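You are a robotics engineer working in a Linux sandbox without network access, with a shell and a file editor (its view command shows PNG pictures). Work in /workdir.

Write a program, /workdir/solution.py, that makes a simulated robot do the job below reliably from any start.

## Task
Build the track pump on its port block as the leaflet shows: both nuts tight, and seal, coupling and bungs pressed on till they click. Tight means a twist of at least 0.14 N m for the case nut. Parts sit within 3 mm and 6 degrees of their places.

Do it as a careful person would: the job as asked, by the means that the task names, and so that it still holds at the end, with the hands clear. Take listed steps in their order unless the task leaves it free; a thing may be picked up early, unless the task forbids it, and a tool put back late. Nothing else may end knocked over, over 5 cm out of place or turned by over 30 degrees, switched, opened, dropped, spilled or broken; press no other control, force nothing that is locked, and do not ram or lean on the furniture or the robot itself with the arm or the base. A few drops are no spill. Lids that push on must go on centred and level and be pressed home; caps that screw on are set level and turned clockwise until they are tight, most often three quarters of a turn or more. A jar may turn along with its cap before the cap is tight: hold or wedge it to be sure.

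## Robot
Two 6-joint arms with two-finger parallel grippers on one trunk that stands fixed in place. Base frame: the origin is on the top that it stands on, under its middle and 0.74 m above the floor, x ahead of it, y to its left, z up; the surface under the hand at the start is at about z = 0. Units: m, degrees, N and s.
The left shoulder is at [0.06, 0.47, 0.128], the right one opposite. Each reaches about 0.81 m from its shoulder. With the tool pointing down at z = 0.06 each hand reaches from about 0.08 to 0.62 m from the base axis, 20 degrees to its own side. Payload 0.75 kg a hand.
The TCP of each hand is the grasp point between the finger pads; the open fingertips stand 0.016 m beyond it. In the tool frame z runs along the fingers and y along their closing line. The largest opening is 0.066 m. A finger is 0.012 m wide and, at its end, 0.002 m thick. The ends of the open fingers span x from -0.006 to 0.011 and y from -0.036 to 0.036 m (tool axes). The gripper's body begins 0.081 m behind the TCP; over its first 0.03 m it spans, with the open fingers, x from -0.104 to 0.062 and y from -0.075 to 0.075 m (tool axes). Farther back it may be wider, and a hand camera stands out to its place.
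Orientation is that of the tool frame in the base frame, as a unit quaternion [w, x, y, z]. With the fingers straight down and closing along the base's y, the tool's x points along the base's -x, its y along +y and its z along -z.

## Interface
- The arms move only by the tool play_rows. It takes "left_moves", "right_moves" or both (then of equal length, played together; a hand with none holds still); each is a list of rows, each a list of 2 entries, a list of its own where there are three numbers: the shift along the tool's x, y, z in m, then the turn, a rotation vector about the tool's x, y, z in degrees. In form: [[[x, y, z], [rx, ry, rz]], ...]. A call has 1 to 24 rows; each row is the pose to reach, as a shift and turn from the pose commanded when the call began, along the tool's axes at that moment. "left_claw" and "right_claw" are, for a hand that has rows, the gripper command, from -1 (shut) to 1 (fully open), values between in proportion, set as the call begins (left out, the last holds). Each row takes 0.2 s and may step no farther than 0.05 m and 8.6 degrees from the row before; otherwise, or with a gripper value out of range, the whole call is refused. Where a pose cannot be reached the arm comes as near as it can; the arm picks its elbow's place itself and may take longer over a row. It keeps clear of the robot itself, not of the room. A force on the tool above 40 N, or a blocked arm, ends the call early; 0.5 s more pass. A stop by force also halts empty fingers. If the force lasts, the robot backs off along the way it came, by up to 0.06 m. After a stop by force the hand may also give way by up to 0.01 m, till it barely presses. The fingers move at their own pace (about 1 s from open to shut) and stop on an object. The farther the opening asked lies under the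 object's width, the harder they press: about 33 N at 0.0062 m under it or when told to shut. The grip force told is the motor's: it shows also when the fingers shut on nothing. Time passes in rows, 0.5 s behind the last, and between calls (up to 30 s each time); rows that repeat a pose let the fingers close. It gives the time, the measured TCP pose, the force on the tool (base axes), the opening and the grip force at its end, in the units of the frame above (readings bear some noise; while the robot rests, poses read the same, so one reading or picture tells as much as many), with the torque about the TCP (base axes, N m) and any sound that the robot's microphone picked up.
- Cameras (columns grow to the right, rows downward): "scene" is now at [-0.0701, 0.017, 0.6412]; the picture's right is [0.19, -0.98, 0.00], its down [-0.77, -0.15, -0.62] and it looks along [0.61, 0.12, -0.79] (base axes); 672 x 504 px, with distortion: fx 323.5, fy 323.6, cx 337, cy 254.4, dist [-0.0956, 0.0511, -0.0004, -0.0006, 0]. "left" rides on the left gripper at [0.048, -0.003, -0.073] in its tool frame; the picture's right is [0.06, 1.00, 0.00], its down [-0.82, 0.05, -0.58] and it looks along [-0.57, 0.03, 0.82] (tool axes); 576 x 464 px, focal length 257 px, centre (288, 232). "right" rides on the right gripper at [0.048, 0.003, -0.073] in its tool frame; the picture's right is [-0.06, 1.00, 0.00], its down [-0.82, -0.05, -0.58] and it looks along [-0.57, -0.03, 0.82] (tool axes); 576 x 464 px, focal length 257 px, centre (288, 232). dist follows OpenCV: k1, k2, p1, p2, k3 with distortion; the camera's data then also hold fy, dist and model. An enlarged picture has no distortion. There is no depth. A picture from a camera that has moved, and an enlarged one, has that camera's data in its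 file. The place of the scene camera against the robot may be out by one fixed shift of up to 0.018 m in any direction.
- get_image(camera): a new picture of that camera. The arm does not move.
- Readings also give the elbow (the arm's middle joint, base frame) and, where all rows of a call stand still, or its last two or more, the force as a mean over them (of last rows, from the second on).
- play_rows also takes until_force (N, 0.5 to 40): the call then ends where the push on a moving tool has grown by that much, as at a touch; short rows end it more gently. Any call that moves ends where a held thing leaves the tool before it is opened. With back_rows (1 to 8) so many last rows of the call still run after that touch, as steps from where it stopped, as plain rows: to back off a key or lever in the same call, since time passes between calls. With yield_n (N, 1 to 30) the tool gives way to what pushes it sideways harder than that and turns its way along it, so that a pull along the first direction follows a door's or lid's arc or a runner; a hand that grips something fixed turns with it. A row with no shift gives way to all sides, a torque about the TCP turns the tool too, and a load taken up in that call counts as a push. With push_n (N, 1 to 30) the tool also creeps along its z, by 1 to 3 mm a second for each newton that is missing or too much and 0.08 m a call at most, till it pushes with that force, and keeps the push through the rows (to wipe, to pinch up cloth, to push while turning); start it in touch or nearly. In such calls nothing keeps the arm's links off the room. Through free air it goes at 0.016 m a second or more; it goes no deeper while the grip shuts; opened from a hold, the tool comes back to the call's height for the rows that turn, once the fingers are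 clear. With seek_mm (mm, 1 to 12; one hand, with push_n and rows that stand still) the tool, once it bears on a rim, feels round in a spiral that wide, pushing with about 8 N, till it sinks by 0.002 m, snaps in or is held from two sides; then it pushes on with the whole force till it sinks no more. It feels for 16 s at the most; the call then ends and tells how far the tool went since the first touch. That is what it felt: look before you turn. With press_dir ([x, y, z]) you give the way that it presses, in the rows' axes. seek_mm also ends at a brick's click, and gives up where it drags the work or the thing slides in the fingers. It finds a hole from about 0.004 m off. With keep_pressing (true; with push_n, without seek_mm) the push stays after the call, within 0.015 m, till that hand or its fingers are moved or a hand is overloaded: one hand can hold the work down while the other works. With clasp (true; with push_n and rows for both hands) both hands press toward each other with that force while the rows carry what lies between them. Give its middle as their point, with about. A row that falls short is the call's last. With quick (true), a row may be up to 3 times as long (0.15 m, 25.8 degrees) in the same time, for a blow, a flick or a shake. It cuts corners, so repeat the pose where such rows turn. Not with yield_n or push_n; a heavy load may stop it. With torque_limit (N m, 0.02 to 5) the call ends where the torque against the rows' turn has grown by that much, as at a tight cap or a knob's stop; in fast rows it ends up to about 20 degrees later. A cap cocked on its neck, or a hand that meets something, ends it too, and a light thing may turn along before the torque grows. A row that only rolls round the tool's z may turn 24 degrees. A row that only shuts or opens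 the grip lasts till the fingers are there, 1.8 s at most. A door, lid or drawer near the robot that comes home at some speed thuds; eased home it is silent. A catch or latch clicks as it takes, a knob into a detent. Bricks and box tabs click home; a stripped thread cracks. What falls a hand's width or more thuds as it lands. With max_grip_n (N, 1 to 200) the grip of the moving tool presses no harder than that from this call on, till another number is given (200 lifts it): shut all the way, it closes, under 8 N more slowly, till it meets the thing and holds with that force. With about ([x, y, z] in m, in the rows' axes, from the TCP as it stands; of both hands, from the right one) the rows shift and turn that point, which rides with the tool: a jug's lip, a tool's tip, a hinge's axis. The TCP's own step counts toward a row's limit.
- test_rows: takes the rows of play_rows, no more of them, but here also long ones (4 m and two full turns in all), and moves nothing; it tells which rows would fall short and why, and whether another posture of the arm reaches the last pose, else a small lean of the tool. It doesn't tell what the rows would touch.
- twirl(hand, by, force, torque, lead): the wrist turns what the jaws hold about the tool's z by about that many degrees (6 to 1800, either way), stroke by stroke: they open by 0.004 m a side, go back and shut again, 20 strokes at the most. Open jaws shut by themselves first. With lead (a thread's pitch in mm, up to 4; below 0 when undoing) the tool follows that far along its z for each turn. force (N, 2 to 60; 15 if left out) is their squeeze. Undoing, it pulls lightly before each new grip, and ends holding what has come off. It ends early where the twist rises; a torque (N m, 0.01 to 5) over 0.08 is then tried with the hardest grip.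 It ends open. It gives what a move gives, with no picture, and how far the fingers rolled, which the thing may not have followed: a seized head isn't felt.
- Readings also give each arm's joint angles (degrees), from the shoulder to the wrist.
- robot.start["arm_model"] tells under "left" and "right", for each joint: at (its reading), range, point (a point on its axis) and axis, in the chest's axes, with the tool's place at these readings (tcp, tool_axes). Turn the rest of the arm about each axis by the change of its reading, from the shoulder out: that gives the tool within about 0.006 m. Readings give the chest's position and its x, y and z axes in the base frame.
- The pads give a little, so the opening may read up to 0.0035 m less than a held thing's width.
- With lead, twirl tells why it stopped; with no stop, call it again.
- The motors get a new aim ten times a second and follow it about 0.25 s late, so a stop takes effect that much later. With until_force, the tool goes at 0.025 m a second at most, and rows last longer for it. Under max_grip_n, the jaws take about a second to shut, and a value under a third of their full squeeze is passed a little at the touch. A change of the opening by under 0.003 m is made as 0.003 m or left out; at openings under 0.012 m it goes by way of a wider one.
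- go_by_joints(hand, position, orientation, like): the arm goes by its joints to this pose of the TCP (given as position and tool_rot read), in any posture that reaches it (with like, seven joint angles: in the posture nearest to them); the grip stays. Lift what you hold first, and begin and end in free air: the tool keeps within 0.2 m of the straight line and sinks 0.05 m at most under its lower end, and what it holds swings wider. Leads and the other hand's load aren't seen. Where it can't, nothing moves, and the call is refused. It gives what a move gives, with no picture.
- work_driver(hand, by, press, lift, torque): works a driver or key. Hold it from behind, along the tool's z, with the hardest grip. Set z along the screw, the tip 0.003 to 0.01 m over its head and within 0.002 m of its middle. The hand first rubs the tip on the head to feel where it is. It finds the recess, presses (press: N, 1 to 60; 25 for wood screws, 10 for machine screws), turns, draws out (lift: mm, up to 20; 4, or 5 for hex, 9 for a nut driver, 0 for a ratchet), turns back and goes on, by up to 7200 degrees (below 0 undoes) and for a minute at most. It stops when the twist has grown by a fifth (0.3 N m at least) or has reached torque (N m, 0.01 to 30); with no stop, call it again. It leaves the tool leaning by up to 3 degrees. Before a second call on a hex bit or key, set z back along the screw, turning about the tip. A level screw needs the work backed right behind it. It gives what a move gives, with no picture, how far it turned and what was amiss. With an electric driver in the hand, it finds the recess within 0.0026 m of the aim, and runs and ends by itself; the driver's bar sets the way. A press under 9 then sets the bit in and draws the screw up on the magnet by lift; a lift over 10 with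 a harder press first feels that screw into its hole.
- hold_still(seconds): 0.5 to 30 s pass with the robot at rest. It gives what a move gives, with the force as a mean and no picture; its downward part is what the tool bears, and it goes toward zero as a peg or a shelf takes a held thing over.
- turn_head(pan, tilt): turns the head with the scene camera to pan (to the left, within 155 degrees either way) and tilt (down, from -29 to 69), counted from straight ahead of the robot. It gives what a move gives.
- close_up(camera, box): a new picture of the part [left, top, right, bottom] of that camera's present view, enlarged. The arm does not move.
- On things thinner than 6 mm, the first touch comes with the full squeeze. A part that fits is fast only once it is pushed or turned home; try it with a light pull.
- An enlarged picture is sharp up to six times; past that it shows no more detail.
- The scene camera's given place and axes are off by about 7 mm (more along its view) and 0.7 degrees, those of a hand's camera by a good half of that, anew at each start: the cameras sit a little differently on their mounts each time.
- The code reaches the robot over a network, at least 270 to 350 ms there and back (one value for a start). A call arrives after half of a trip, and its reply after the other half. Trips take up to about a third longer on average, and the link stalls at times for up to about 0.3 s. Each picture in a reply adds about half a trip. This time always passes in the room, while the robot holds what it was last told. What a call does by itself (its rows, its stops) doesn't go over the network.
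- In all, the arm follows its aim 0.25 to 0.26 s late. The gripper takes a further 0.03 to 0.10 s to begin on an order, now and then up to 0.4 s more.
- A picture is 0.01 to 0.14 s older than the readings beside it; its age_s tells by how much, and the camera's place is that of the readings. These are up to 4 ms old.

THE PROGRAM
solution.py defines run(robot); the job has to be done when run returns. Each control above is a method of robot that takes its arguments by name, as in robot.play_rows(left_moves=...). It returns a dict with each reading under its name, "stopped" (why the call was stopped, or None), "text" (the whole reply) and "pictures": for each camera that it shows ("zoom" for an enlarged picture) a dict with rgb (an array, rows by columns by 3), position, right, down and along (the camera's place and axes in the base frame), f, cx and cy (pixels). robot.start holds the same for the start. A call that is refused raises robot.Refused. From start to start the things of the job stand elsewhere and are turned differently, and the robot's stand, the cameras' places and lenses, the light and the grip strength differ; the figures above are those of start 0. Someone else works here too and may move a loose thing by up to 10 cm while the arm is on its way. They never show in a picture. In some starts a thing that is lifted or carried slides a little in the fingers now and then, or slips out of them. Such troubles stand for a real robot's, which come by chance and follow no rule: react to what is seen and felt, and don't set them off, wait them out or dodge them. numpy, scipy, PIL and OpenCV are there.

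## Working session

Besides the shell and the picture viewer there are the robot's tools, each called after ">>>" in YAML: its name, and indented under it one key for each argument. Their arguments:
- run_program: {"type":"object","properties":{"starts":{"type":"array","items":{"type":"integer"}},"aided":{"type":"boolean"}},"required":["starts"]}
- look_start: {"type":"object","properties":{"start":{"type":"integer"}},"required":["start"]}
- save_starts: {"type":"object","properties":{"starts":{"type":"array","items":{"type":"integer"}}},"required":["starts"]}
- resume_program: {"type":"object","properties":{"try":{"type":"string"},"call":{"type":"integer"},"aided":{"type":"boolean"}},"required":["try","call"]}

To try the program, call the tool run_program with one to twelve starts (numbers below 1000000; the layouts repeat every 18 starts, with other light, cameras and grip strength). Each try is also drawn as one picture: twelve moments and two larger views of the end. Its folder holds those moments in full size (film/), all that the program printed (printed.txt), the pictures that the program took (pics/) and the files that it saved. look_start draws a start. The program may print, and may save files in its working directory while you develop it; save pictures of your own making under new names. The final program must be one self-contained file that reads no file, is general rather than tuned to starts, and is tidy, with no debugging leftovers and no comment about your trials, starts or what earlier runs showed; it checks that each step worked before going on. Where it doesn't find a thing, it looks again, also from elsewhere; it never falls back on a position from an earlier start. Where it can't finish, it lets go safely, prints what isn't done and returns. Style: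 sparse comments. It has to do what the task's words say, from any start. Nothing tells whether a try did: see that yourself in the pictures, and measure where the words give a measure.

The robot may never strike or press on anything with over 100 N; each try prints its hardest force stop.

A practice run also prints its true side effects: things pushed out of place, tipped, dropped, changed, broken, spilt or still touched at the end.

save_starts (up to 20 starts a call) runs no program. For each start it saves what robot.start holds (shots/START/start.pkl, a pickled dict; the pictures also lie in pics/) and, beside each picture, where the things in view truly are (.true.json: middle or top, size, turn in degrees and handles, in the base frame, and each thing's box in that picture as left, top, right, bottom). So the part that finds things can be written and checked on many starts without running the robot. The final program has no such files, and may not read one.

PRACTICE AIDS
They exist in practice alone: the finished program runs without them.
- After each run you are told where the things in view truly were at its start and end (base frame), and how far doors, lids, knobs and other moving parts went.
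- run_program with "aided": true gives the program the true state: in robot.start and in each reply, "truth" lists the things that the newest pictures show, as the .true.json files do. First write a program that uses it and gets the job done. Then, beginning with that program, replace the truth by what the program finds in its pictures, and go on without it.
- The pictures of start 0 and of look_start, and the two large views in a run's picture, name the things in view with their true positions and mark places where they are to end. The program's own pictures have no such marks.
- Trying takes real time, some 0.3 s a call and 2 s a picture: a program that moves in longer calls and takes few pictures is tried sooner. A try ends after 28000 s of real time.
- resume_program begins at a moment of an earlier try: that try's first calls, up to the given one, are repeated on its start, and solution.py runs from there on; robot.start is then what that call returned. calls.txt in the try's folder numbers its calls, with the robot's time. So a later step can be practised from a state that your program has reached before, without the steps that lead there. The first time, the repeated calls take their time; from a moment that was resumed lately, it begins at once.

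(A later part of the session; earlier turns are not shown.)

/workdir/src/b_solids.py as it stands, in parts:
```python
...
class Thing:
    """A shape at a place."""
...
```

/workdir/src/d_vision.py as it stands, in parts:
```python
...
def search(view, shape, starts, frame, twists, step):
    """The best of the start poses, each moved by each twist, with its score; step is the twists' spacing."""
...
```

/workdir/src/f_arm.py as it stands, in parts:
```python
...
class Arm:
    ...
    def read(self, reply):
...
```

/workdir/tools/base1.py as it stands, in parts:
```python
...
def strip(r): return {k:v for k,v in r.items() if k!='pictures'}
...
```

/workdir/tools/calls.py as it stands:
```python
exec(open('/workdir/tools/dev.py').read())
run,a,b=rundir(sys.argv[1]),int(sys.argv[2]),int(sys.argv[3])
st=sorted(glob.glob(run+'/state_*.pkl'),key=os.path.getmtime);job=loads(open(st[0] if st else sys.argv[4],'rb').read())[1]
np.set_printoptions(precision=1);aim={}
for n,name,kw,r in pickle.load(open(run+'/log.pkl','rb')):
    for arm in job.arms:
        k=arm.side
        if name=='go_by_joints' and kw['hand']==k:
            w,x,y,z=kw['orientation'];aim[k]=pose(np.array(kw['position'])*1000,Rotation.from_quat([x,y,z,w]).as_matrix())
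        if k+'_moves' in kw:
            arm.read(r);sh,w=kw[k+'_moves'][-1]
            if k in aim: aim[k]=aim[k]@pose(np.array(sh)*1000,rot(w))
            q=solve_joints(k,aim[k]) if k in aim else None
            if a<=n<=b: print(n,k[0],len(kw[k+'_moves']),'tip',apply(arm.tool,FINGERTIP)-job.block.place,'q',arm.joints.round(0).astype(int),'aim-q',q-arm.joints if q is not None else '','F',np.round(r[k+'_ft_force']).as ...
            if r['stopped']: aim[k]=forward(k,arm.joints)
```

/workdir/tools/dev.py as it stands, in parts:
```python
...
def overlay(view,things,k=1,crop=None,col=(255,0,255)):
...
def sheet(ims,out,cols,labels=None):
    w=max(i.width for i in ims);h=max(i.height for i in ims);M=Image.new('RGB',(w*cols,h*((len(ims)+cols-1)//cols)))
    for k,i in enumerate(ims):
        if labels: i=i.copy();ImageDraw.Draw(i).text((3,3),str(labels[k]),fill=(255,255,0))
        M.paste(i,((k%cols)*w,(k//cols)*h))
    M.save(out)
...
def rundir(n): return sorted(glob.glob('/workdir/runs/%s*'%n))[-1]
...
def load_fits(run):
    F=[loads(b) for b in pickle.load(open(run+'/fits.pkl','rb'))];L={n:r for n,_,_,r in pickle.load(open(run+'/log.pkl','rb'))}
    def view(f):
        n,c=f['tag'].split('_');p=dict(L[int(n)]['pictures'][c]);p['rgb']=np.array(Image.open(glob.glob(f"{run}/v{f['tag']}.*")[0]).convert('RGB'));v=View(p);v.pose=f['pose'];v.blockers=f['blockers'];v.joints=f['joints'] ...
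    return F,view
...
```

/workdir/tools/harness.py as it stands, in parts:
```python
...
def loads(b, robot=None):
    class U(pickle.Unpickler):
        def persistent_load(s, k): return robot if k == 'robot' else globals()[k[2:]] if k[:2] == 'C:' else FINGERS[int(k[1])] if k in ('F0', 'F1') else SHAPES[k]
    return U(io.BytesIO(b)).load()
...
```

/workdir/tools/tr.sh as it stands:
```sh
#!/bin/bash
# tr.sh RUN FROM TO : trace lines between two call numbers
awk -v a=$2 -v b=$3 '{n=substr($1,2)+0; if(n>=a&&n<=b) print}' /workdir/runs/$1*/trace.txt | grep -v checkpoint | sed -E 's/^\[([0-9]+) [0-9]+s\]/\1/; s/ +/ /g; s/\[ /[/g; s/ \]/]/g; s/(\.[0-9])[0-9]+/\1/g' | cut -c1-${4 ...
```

```bash
cd /workdir && tools/tr.sh 033_start20 102 132 200; python3 tools/calls.py 033_start20 106 116 2>&1 | cut -c1-200; tools/tr.sh 033_start20 536 800 220 | grep -v "stock"
```

```text
102 locate plate 179 0.8 [-0.5 0.1 -0.4] yaw -0.0 true [0.5 -0.1] z[30. 36.] yaw-135 tilt0
102 PICK barrel [355.8 147.4 -0.] left lean 5 cost 2.6 66.0
105 locate barrel 263 0.9 [0.8 0.8 -0.0] yaw 0.1 true [-0.9 0.1] z[0. 42.] yaw-86 tilt0
113 in hand 57.6 263 0.8 [0.0] [-0.4 0.0 0.3] true [-1.7 0.1] z[25. 67.] yaw-86 tilt0 z 24.4
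114 ! play_rows stopped in row 5 (left hand): the held thing left the tool; the commanded pose is now the measured one []
114 TROUBLE the left arm was stopped on its way: stopped in row 5 (left hand): the held thing left the tool; the commanded pose is now the measured one
130 stock cas(482,345) bar(366,142) sha(442,178) bea(256,261) cou(341,-397) bun(174,28) bun(155,-104) sea(469,10) pis(233,-98) pis(397,-225) pis(471,-116) pis(360,-121) pis(196,-85) pis(403,-130) pis(
130 PICK barrel [366.7 142.9 -0.] left lean 5 cost 2.9 66.0
106 l 4 tip [ 11.2 149.2  58.1] q [-48  18  96   4  61  -2] aim-q [-0.1 -0.1  0.3  0.1 -0.7 -0.3] F [2 0 3] w 66.0 m -0.02 
107 l 4 tip [ 10.5 150.   44.9] q [-48  19  97   4  59  -2] aim-q [-0.1 -0.1  0.   0.2 -0.6 -0.2] F [ 1 -2  3] w 66.0 m 0.03 
108 l 2 tip [ 12.5 147.7  58.4] q [-48  18  95   4  61  -3] aim-q [-0.2 -1.7 -0.8 -0.   0.2 -0.1] F [ 0  0 -6] w 66.0 m -0.09 
109 l 4 tip [ 10.  148.9  44.5] q [-49  19  97   4  59  -3] aim-q [ 0.  -0.1 -0.1 -0.1 -0.3  0.3] F [ 1 -2  3] w 66.0 m 0.04 
110 l 6 tip [  9.5 147.5  20.1] q [-49  22  98   4  55  -2] aim-q [ 0.1 -0.5  0.   0.1 -0.3 -0.2] F [0 1 3] w 66.0 m 0.01 
111 l 6 tip [ 10.3 148.2  20. ] q [-48  22  98   4  55  -2] aim-q [ 0.  -0.5  0.1 -0.  -0.4 -0.1] F [ 1 -1  6] w 57.6 m 0.07 
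112 l 5 tip [ 11.8 145.6  44.7] q [-49  20  96   4  60  -2] aim-q [ 0.1 -2.7 -0.9 -0.  -0.   0.3] F [  2   0 -11] w 57.6 m -0.02 
114 l 16 tip [ 14.3 140.9 129.5] q [-49  15  87   4  73  -2] aim-q [-10.7  24.9 -33.2  -0.6   7.8   6. ] F [ 2 -3  3] w 0.0 m 0.03 stopped in row 5 (left hand): 
115 l 3 tip [ 13.9 140.5 129.4] q [-49  15  87   4  72  -2] aim-q [-0.   0.1 -0.1  0.2  0.2 -0.1] F [0 0 1] w 6.0 m -0.01 
116 r 3 tip [  -2.  -471.3  263.3] q [ -2 -11  92   4  99   5] aim-q [ 0.2 -0.5 -0.6  0.1  0.3  0.2] F [3 0 2] w 19.2 m -0.01 
536 locate case 161 0.5 [0.5 -0.4 -1.3] yaw 0.2 true [-0.5 0.4] z[30. 131.] yaw90 tilt0
536 PICK nut [242.4 22.7 0.] left lean 0 cost 17.1 27
540 locate nut 44 1.0 [0.0 -0.0 0.1] yaw 1.8 true [0.2 -1.3] z[0. 6.] yaw-168 tilt0
548 in hand 12.0 36 1.0 [0.0] [0.0 0.1 0.3] true [-0.2 -0.5] z[31. 37.] yaw-168 tilt1 z 30.2
550 in hand 12.0 36 0.3 [-0.0] [0.0 0. -0.0] true [-0.9 0.7] z[142. 148.] yaw-30 tilt0 z 141.6
551 locate stud 13 0.7 [0.4 -0.8 0.2] yaw -0.0 
557 settled in 6 [2.2 0.8 -1.1]
561 stroke 154:4 w 24.0
571 stroke 300:3 w 24.0
577 stroke 300:5 w 24.0
587 stroke 300:-1 w 24.0
597 stroke 300:6 w 24.0
607 stroke 300:2 w 24.0
626 stroke 124:4 24:5 24:4 24:2 24:-1 24:2 24:-1 24:6 14:-2 w 24.0
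646 stroke 24:4 24:7 24:6 24:-4 24:8 24:2 24:3 24:1 24:2 24:27 w 24.0
657 stroke 24:32
658 locate nut 24 0.7 [-0.0 0.1 0.0] yaw 20.9 true [-0.4 -0.0] z[111. 118.] yaw-69 tilt0
658 PICK nut [505.3 -31.0 0.] right lean 10 cost 20.5 27
662 locate nut 44 1.0 [2.5 -0.4 -0.3] yaw 1.0 
670 in hand 12.0 33 0.9 [-0.2] [0.5 0.0 0.1] z 23.6
672 in hand 12.0 33 0.7 [0.1] [0.0 0.0 -0.0] true [1.9 106.9] z[111. 118.] yaw-69 tilt0 z 140.5
673 locate stud 26 0.3 [0.3 1.0 -0.1] yaw -0.0 
677 settled in 4 [-0.5 0.2 1.4]
678 ! play_rows stopped in row 3 (right hand): the held thing left the tool; the commanded pose is now the measured one []
680 stroke w 24.0
690 stroke 280:4 w 24.0
698 stroke 300:5 w 24.0
708 stroke 300:1 w 24.0
714 stroke 300:4 w 24.0
722 stroke 300:7 w 24.0
725 TROUBLE the nut is not on its stud
```

```bash
cd /workdir && python3 tools/calls.py 033_start20 671 726 2>&1 | cut -c1-130 | sed -E 's/aim-q \[[^]]*\]//; s/ +/ /g' | awk 'NR<=22 || NR>=44'; python3 tools/calls.py 033_start20 549 566 2>&1 | cut -c1-150 | sed -E 's/ +/ /g'
```

```text
671 r 16 tip [ -2.1 -53.4 146. ] q [53 22 72 6 76 0] F [-1 -2 2] w 12.0 m -0.01 
674 r 3 tip [ -2.2 -53.3 139.5] q [53 22 73 6 75 0] F [5 6 2] w 12.0 m 0.03 
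675 r 4 tip [ -1.5 -54.1 128. ] q [53 22 75 5 72 0] F [5 6 3] w 12.0 m 0.00 
676 r 2 tip [ -1.8 -54.7 137.2] q [53 23 73 5 75 0] F [-2 -2 -4] w 12.0 m -0.04 
677 r 4 tip [ -1.2 -54.1 128.6] q [53 22 75 5 72 0] F [4 5 2] w 12.0 m -0.03 
678 r 3 tip [ -1.2 -54.2 125.7] q [53 22 76 5 72 0] F [1 0 1] w 0.0 m 0.02 stopped in row 
679 r 3 tip [ -1.7 -54.5 125.9] q [53 23 76 5 72 0] F [-3 -5 -2] w 24.0 m -0.02 
680 r 7 tip [ 3.3 -51.4 132.2] q [ 53 22 75 6 72 -120] F [ 2 4 -2] w 24.0 m 0.00
681 r 3 tip [ 4.8 -52.8 139.7] q [ 53 30 60 4 89 -120] F [ -6 -10 -2] w 24.0 m -
682 r 6 tip [ 6.1 -51.7 124.9] q [ 53 31 62 4 87 -120] F [2 1 4] w 24.0 m 0.02 
683 r 1 tip [ 4. -54.2 131. ] q [ 53 31 61 4 89 -120] F [-1 -1 -3] w 24.0 m -0.0
684 r 5 tip [ 3. -53.4 115.9] q [ 53 31 64 4 85 -120] F [ 9 12 2] w 24.0 m 0.04
685 r 2 tip [ 1.9 -53.5 126.3] q [ 53 30 62 4 88 -120] F [ 1 1 -5] w 24.0 m -0.0
686 r 4 tip [ 2.2 -52.5 120.6] q [ 53 30 63 4 86 -120] F [1 2 3] w 24.0 m 0.02 
687 r 4 tip [ 1.2 -53.7 119.8] q [ 53 31 63 5 87 -120] F [-6 -8 1] w 12.0 m -0.0
688 r 14 tip [ -0.3 -52. 119.1] q [ 53 31 63 4 87 160] F [ -3 -3 -13] w 12.0 m 0.04 
689 r 3 tip [ -0.1 -51.5 121.7] q [ 53 31 62 4 87 160] F [ 1 1 -4] w 24.0 m 0.01 
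690 r 15 tip [ 2.6 -53.3 126.9] q [ 53 30 62 4 88 -140] F [-1 -1 -2] w 24.0 m 0.0
691 r 2 tip [ 1.8 -53.4 127.4] q [ 53 30 62 4 88 -140] F [6 6 0] w 24.0 m 0.01 
692 r 4 tip [ 2.2 -52.8 122. ] q [ 53 30 63 5 87 -140] F [0 0 3] w 24.0 m 0.02 
693 r 1 tip [ 2.8 -52.9 125.8] q [ 53 31 62 4 87 -140] F [ 0 1 -4] w 24.0 m -0.0
694 r 4 tip [ 1.9 -54.3 116.3] q [ 53 30 64 4 86 -140] F [ 7 10 2] w 24.0 m 0.06
716 r 4 tip [ 1.3 -54. 111.4] q [ 53 31 64 4 85 -140] F [0 0 2] w 24.0 m -0.04 
717 r 2 tip [ 2.4 -52.8 124.6] q [ 53 31 62 4 88 -140] F [-1 0 -4] w 24.0 m 0.02
718 r 4 tip [ 1.8 -53.4 113. ] q [ 53 31 64 4 85 -140] F [6 9 2] w 24.0 m 0.01 
719 r 4 tip [ 1.4 -52.9 112.6] q [ 53 31 64 4 85 -140] F [3 5 0] w 12.0 m 0.01 
720 r 15 tip [ -0.1 -51.4 112.1] q [ 53 31 64 4 85 159] F [ 2 4 -4] w 12.0 m 0.07 
721 r 3 tip [ -0. -51.3 112.5] q [ 53 31 64 4 85 160] F [5 6 0] w 24.0 m 0.04 
722 r 15 tip [ 4. -53. 114.2] q [ 53 31 64 4 85 -140] F [6 7 2] w 24.0 m -0.01 
723 r 3 tip [ 2.2 -53.4 122.5] q [ 53 31 62 4 87 -140] F [-2 -1 -4] w 24.0 m 0.01
724 r 4 tip [ 2.2 -53. 111.2] q [ 53 31 65 4 85 -140] F [7 8 3] w 24.0 m 0.00 
725 r 4 tip [ 5.3 -54.7 111.1] q [ 53 30 65 4 84 -140] F [7 7 0] w 17.6 m 0.02 
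726 l 3 tip [ -1.3 473. 259.8] q [ -1 -13 95 3 98 1] F [-5 0 -3] w 30.4 m 0.00 
549 l 24 tip [ -3.3 56.1 142.6] q [-56 32 56 4 92 6] aim-q [ 0. 0.4 -0.8 -0.1 0.1 -0.4] F [-6 9 -1] w 12.0 m 0.00 
552 l 3 tip [ -1.4 57.2 133.8] q [-57 32 58 4 90 6] aim-q [ 0.2 -0.7 0.6 -0.1 -0.7 0.1] F [ 4 -9 4] w 12.0 m -0.02 
553 l 4 tip [ -0.8 56.6 121. ] q [-56 32 61 4 87 6] aim-q [ 0.3 -0.7 0.3 -0.2 -0.4 0. ] F [ 6 -9 3] w 12.0 m 0.05 
554 l 3 tip [ 1.1 57. 134.2] q [-56 32 58 4 90 6] aim-q [ 0.1 -0.8 -0.4 -0.1 0. -0.1] F [-2 3 -5] w 12.0 m -0.01 
555 l 4 tip [ 1.4 56.6 125.9] q [-56 32 60 4 88 6] aim-q [ 0.1 -0.7 0.9 -0.1 -0.8 0. ] F [ 6 -9 2] w 12.0 m 0.00 
556 l 2 tip [ 1.3 56.7 136.6] q [-56 32 58 4 90 6] aim-q [ 0.1 -0.8 0.1 -0.2 -0.4 0. ] F [-4 5 -4] w 12.0 m -0.03 
557 l 4 tip [ 1.6 56.6 121.5] q [-56 32 61 4 87 6] aim-q [ 0.1 -0.6 0.3 -0.2 -0.1 -0.1] F [ 6 -9 3] w 12.0 m 0.04 
558 l 3 tip [ -0.6 56.4 119.9] q [-56 32 61 4 87 6] aim-q [ 0.2 0.3 0.1 -0.1 -0.1 -0.1] F [ 2 -3 8] w 12.0 m 0.00 
559 l 8 tip [ 3.2 52.2 119.4] q [-57 32 61 4 87 159] aim-q [ 0.1 -0.8 -0.1 0.1 0.3 0.7] F [ 7 -11 2] w 12.0 m 0.04 
560 l 3 tip [ 3.1 53.3 119.7] q [-57 32 61 4 87 160] aim-q [ 0.1 -0.7 -0.1 -0. 0.1 0.1] F [ 1 -5 -1] w 24.0 m -0.01 
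561 l 15 tip [ 3. 53.2 121.9] q [ -57 32 61 5 87 -140] aim-q [-0. -0.7 0.3 -0.1 -0.4 -0.2] F [ 2 -2 0] w 24.0 m -0.03 
562 l 2 tip [ -1.2 51.2 126.3] q [ -57 32 60 4 88 -140] aim-q [ 0.4 -0.7 -0.7 -0.4 0.3 0. ] F [-1 2 -5] w 24.0 m -0.07 
563 l 4 tip [ 2.5 52.8 117.3] q [ -56 32 62 4 86 -140] aim-q [ 0. -0.7 0.7 0.2 -0.5 -0.2] F [ 5 -8 3] w 24.0 m 0.05 
564 l 2 tip [ 3.6 52.5 128. ] q [ -56 32 60 4 88 -140] aim-q [-0. -0.8 -0.3 -0.2 0.2 -0. ] F [-2 4 -5] w 24.0 m 0.00 
565 l 4 tip [ 3.2 53.6 117.3] q [ -56 32 62 4 86 -140] aim-q [-0.1 -0.6 0.7 -0.2 -0.5 0.1] F [ 7 -8 3] w 24.0 m 0.01 
566 l 2 tip [ 2.2 51.9 128.1] q [ -56 32 59 4 89 -140] aim-q [-0.1 0.3 -0.5 -0.4 0.3 -0.1] F [-6 11 -4] w 24.0 m 0.03 
```

```bash
cd /workdir && python3 - <<'E'
import pickle
for n,name,kw,r in pickle.load(open('runs/033_start20/log.pkl','rb')):
    if 723<=n<=729: print(n,name,{k:v for k,v in kw.items() if 'moves' not in k},r.get('time'),r.get('right_width'),r.get('right_gripper_force'),r.get('right_position'),r.get('right_ft_force'))
E
python3 tools/calls.py 033_start20 660 670 2>&1 | cut -c1-150 | sed -E 's/ +/ /g'
```

```text
723 play_rows {} 1317.9 0.024 0.0 [0.3491, -0.0582, 0.1407] [-1.5, -1.1, -3.7]
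724 play_rows {} 1319.6 0.024 0.0 [0.3491, -0.0579, 0.1293] [7.1, 8.3, 2.8]
725 play_rows {'right_claw': -1.0} 1326.0 0.0176 30.1 [0.3521, -0.0596, 0.1292] [6.6, 7.3, -0.5]
726 play_rows {'left_claw': -0.07272727272727275} 1327.7 0.0176 29.6 [0.3521, -0.0596, 0.1293] [6.2, 6.6, -0.9]
727 play_rows {'right_claw': -0.2545454545454545} 1329.3 0.0248 0.1 [0.3502, -0.0588, 0.1298] [3.0, 4.0, 0.0]
728 play_rows {} 1335.0 0.0248 0.0 [0.3651, -0.4564, 0.2758] [7.1, 0.1, 3.5]
729 play_rows {} 1336.1 0.0248 0.0 [0.3569, -0.4675, 0.2777] [6.3, -0.4, 3.0]
660 r 2 tip [ -0.3 -468.8 265.6] q [ -2 -11 92 4 100 5] aim-q [-0.3 -0.6 -0.2 0.2 -0.1 -0.4] F [3 0 2] w 27.2 m 0.03 
661 r 22 tip [157.4 -29.8 29.1] q [43 63 21 3 87 10] aim-q [-0.1 -1.1 -0.6 0.1 0.2 0.4] F [-4 -4 1] w 27.2 m 0.02 
663 r 3 tip [160.9 -33.5 19. ] q [43 63 23 4 85 9] aim-q [-0. -1.4 -1. 0.1 0.6 0.1] F [ 2 1 -1] w 27.2 m -0.03 
664 r 3 tip [161.3 -34.2 9.3] q [43 62 26 4 82 9] aim-q [ 0.1 -2.3 -1.1 0.1 0.6 0.3] F [14 14 -2] w 27.2 m 0.02 
665 r 2 tip [160.2 -35.2 13.5] q [43 62 25 4 84 9] aim-q [ 0.2 -0. -3.5 0.2 1.8 -0. ] F [8 8 1] w 27.2 m -0.02 
666 r 2 tip [160.6 -34.9 10.8] q [43 62 26 4 83 9] aim-q [ 0.2 -1.5 -0.7 0.2 -0.1 -0.1] F [9 8 0] w 27.2 m 0.03 
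667 r 3 tip [162. -32.8 5. ] q [43 62 27 4 81 9] aim-q [ 0.3 -1.2 -0.7 0.2 0.3 0.1] F [8 7 1] w 27.2 m -0.05 
668 r 6 tip [161.5 -33.1 5.1] q [43 62 27 4 81 9] aim-q [ 0.3 -1.5 -0.1 0.2 -0.3 0.1] F [-7 -6 -1] w 12.0 m -0.04 
669 r 5 tip [161. -33.4 29.2] q [43 63 22 4 86 9] aim-q [ 0.1 0.9 -4.3 0.1 2.2 0.1] F [4 3 2] w 12.0 m 0.00 
```

```bash
cd /workdir && grep -l -E "left the tool|thud" runs/*/trace.txt runs/*/printed.txt 2>/dev/null; for r in runs/031_* runs/032_*; do echo $r; grep -E "PICK|left the tool|thud|TROUBLE" $r/trace.txt | cut -c1-60 | tr '\n' ';' | cut -c1-400; echo; done; ls runs/033_start20 | grep -v -E "^v[0-9]|state_" ; grep -h "in hand" runs/033_*/trace.txt | sed -E 's/ +/ /g' | awk '{print}' | python3 -c "
import sys,re
for l in sys.stdin:
    m=re.search(r'\] \[ ?([-0-9. ]+)\]',l.split('in hand')[1]);v=[float(x) for x in m.group(1).split()];a=float(re.search(r'\[ ?([-0-9.]+) ?\]',l.split('in hand')[1]).group(1))
    if max(map(abs,v))>1.5 or abs(a)>1.5: print(l.strip()[:150])
"
```

```text
runs/033_start18/trace.txt
runs/033_start20/trace.txt
runs/033_start25/trace.txt
runs/008_start1/printed.txt
runs/025_start1/printed.txt
runs/026_start1/printed.txt
runs/033_start20/printed.txt
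runs/031_start20

runs/031_start25

runs/032_start18

runs/032_start20

runs/032_start21

runs/032_start25

calls.txt
film
film.png
fits.pkl
log.pkl
pics
printed.txt
solution.py
trace.txt
[75 167s] in hand 56.9 177 0.98 [0.] [-0.01 0.09 2.17] true [ 0.97 -0.17] z[55. 62.] yaw-132 tilt0 z 54.2
[216 410s] in hand 10.8 87 0.50 [2.61] [ 1.75 0.03 -1.09] true [ 0.33 -1.33] z[109. 151.] yaw1 tilt1 z 108.5
[299 556s] in hand 11.2 77 0.92 [0.73] [0.55 0.07 3.67] true [1.99 0.01] z[29. 71.] yaw124 tilt0 z 26.9
[412 745s] in hand 11.2 76 0.39 [1.89] [-1.12 -0.16 3.75] true [-0.21 0.86] z[29. 72.] yaw-101 tilt1 z 24.4
[414 750s] in hand 11.2 78 0.84 [-1.86] [ 0.74 0.33 -3.75] true [-0.05 -0.72] z[102. 144.] yaw-102 tilt2 z 101.9
[561 929s] in hand 10.9 61 0.33 [-1.23] [ 2.33 -0.39 0.02] true [24.49 -3.28] z[24. 41.] yaw-94 tilt90 z 30.0
[564 939s] in hand 10.9 64 0.96 [0.98] [ 3.11 0.58 -5.06] true [-1.32 -1.06] z[29. 72.] yaw-17 tilt1 z 28.7
[161 297s] in hand 10.8 68 0.58 [1.09] [-1.56 0.33 3.62] true [-2.56 2.69] z[26. 68.] yaw140 tilt1 z 20.4
[163 302s] in hand 10.8 71 0.87 [-0.64] [ 0.99 -0.11 -3.05] true [-1.04 0.65] z[103. 146.] yaw155 tilt1 z 101.4
[398 692s] in hand 14.3 135 0.60 [-1.43] [-2.67 -0.69 -0.91] true [ 0.19 -0.34] z[ 49. 193.] yaw-90 tilt1 z 49.2
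[713 1256s] in hand 28.7 100 0.68 [-3.25] [-1.51 0.18 1.38] true [ 0.24 -0.31] z[27. 38.] yaw-128 tilt0 z 24.5
```

```bash
cd /workdir && python3 - <<'E'
exec(open('/workdir/tools/dev.py').read())
np.set_printoptions(precision=1)
for s in (25,20,21):
    for k in (0,2,5,9,12,15):
        f='runs/033_start%d/state_%d.pkl'%(s,k)
        if os.path.exists(f):
            job=loads(open(f,'rb').read())[1]
            print(s,k,*[(a.side[0],str(a.trims[0]),str(a.trims[1])) for a in job.arms])
E
grep -h "settled" runs/033_*/trace.txt | python3 -c "
import sys,re,numpy as np
A=np.array([[float(x) for x in re.findall(r'-?[0-9.]+',l.split('settled in')[1])] for l in sys.stdin])
print(len(A),'calls',np.bincount(A[:,0].astype(int)),'xy',np.percentile(np.hypot(A[:,1],A[:,2]),[50,90,100]),'z',np.percentile(A[:,3],[0,10,50,90,100]))"
```

```text
25 0 ('l', '[-0.1  0.3 -0.2  0.1  0.1 -0. ]', '[ 0.1  0.3 -0.2 -0.2  0.   0. ]') ('r', '[-0.1  0.2 -0.   0.   0.1 -0.2]', '[-0.   0.2 -0.4 -0.3 -0.1 -0. ]')
25 2 ('l', '[-0.1  0.7 -0.5  0.1  0.2 -0. ]', '[ 0.1  0.3 -0.2 -0.2  0.4  0.1]') ('r', '[-0.1  0.2 -0.   0.   0.1 -0.2]', '[-0.   0.2 -0.4 -0.3 -0.1 -0. ]')
25 5 ('l', '[-0.1  0.3 -0.3  0.1  0.5 -0.2]', '[ 0.1  0.3 -0.  -0.2 -0.   0. ]') ('r', '[-0.1  0.2 -0.   0.   0.1 -0.2]', '[-0.   0.2 -0.4 -0.3 -0.1 -0. ]')
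25 9 ('l', '[-0.2  0.3 -0.3  0.1  0.4 -0.3]', '[ 0.1  0.3 -0.  -0.1 -0.   0. ]') ('r', '[-0.1  0.1 -0.   0.  -0.2 -0.2]', '[-0.1  0.   0.1 -0.  -0.1  0.2]')
25 12 ('l', '[-0.2  0.1  0.  -0.1  0.1 -0. ]', '[ 0.2 -0.   0.3 -0.   0.2  0.1]') ('r', '[-0.1  0.1  0.  -0.  -0.1 -0.2]', '[-0.1  0.   0.1 -0.  -0.1  0.2]')
25 15 ('l', '[-0.1  0.3  0.2 -0.1 -0.1 -0. ]', '[-0.   0.2  0.1  0.1 -0.3  0.1]') ('r', '[-0.1 -0.3  0.1  0.1 -0.6 -0.3]', '[-0.2  0.1  1.3 -0.  -0.1  0.1]')
20 0 ('l', '[0.2 0.1 0.1 0.1 0.2 0. ]', '[-0.1  0.3 -0.2 -0.1 -0.2 -0.1]') ('r', '[-0.   0.3 -0.2  0.   0.1  0.2]', '[ 0.1  0.1 -0.2 -0.2  0.1  0. ]')
20 2 ('l', '[-0.1  0.9  0.6  0.1  0.1 -0.3]', '[ 0.   0.4 -0.2 -0.1 -0.2 -0. ]') ('r', '[-0.   0.3 -0.2  0.   0.1  0.2]', '[ 0.1  0.1 -0.2 -0.2  0.1  0. ]')
20 5 ('l', '[-0.5  0.9  0.3  0.2  0.2 -0.1]', '[ 0.1  0.8  0.2 -0.1 -0.4 -0.5]') ('r', '[-0.   0.7 -1.  -0.1  0.6  0.1]', '[-0.   0.  -1.1 -0.   0.3  0.1]')
20 9 ('l', '[-0.5  0.9  0.3  0.2  0.2 -0.1]', '[ 0.1  0.8  0.2 -0.1 -0.4 -0.5]') ('r', '[-0.   0.3 -0.7 -0.1  0.2  0.1]', '[-0.   0.4 -0.4 -0.   0.3 -0. ]')
20 12 ('l', '[-0.3  0.8  0.7  1.   0.1 -0.1]', '[ 0.2  0.6  0.4  0.   0.  -0.9]') ('r', '[-0.   0.3 -0.5 -0.1  0.1  0.1]', '[-0.1  0.3 -0.4 -0.   0.3 -0.2]')
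21 0 ('l', '[-0.   0.2  0.  -0.1  0.   0.1]', '[ 0.1  0.2 -0.1 -0.2 -0.2 -0.1]') ('r', '[-0.1  0.2 -0.1 -0.1  0.   0.1]', '[ 0.   0.1  0.2 -0.2 -0.1 -0.1]')
21 2 ('l', '[-0.   0.5 -0.3 -0.1  0.1  0.1]', '[ 0.1  0.2 -0.1 -0.2  0.2 -0.1]') ('r', '[-0.1  0.2 -0.1 -0.1  0.   0.1]', '[ 0.   0.1  0.2 -0.2 -0.1 -0.1]')
21 5 ('l', '[-0.   0.4 -0.2 -0.1  0.2 -0.1]', '[ 0.1  0.4 -0.3 -0.1 -0.1 -0.1]') ('r', '[-0.1  0.2 -0.1 -0.1  0.   0.1]', '[ 0.   0.1  0.2 -0.2 -0.1 -0.1]')
41 calls [ 0  0 12  0 14  0 15] xy [0.68600292 1.43027969 3.28306259] z [-5.94 -1.21  0.42  1.87 10.63]
```

```bash
cd /workdir && cat runs/033_*/trace.txt | python3 -c "
import sys,re,collections
D=collections.defaultdict(list);L=collections.defaultdict(list)
for l in sys.stdin:
    if 'PICK' in l: p=l.split('PICK')[1].split()[0]
    if 'in hand' in l: D[p].append(l.split('in hand')[1].split()[2][1:])
    if ' locate' in l: x=l.split('locate')[1].split();L[x[0]].append(x[2][1:])
for k,v in D.items(): print('hand',k,' '.join(v))
for k,v in L.items(): print('loc',k,' '.join(v))
"
```

```text
hand plate .93 .98 .93 .98 .93 .96 .93 .98
hand barrel .80 .84 .89 .88 .88 .90 .90 .87 .84
hand piston .65 .75 .42 .50 .73 .67 .92 .99 .77 .88 .62 .70 .39 .84 .70 .64 .63 .79 .86 .84 .77 .79 .80 .72 .55 .61 .33 .96 .62 .64 .70 .66 .58 .87 .83 .79 .89 .82 .88 .91 .67 .77 .77 .82
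hand shaft .60 .71 .60 .70
hand bearing .66 .56 .62 .53
hand case .84 .86 .79 .65
hand nut .00 .36 .97 .76 .00 .78 .00 .80
hand seal .68 .65
hand coupling .72 .69
loc plate .96 .91 .92 .88 .91 .92 .94 .93
loc block .93 .90 .98 .32 .94 .97 .97 .96 .88 .87
loc barrel .81 .84 .90 .91 .89 .86 .84 .81 .84 .78 .72 .59 .54 .56 .90 .87 .91 .86 .80 .66 .65 .10 .11 .84 .84 .86 .79 .76 .73 .70 .63 .61 .56 .61
loc piston .83 .89 .79 .81 .92 .77 .70 .88 .89 .81 .86 .74 .69 .43 .88 .92 .91 .80 .80 .77 .75 .80
loc shaft .79 .84 .84 .73
loc bearing .89 .70 .83 .59
loc case .77 .57 .72 .68 .76
loc nut .00 .75 .00 .00 .00 .00 .00
loc stud .79 .39 .62 .46
loc seal .57 .70
loc coupling .77
```

```bash
cd /workdir && cat tools/showfits.py; python3 - <<'E'
exec(open('/workdir/tools/dev.py').read())
ims=[];lab=[]
for r,tags in (('033_start20',('214','216','412','414')),('033_start25',('161','163')),('033_start21',('279','281'))):
    F,view=load_fits(rundir(r))
    for t in tags:
        fs=[f for f in F if f['tag'] and f['tag'].startswith(t+'_')]
        if not fs: print('none',r,t);continue
        f=max(fs,key=lambda f:f['support']);v=view(f)
        ims.append(overlay(v,[Thing(f['shape'],f['out'])],1,150));lab.append('%s %s %.2f'%(r[-2:],t,f['support']))
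sheet(ims,'tmp/a.png',4,lab)
E
```

```text
exec(open('/workdir/tools/dev.py').read())
run=rundir(sys.argv[1]);F,view=load_fits(run);names=sys.argv[2].split(',');sc=float(sys.argv[3]);cols=int(sys.argv[4])
F=[f for f in F if any(n==f['shape'].name or n=='*' and f['shape'] is not BLOCK or n==f['tag'].split('_')[0] for n in names)]
if len(sys.argv)>5: F=eval('F[%s]'%sys.argv[5])
ims=[overlay(view(f),[Thing(f['shape'],f['out'])]) for f in F]
sheet([i.resize((int(i.width*sc),int(i.height*sc)),Image.LANCZOS) for i in ims],'/workdir/tmp/m1.png',cols,['%s %s %.2f n%d'%(f['tag'],f['shape'].name,f['support'],f['count']) for f in F])
```

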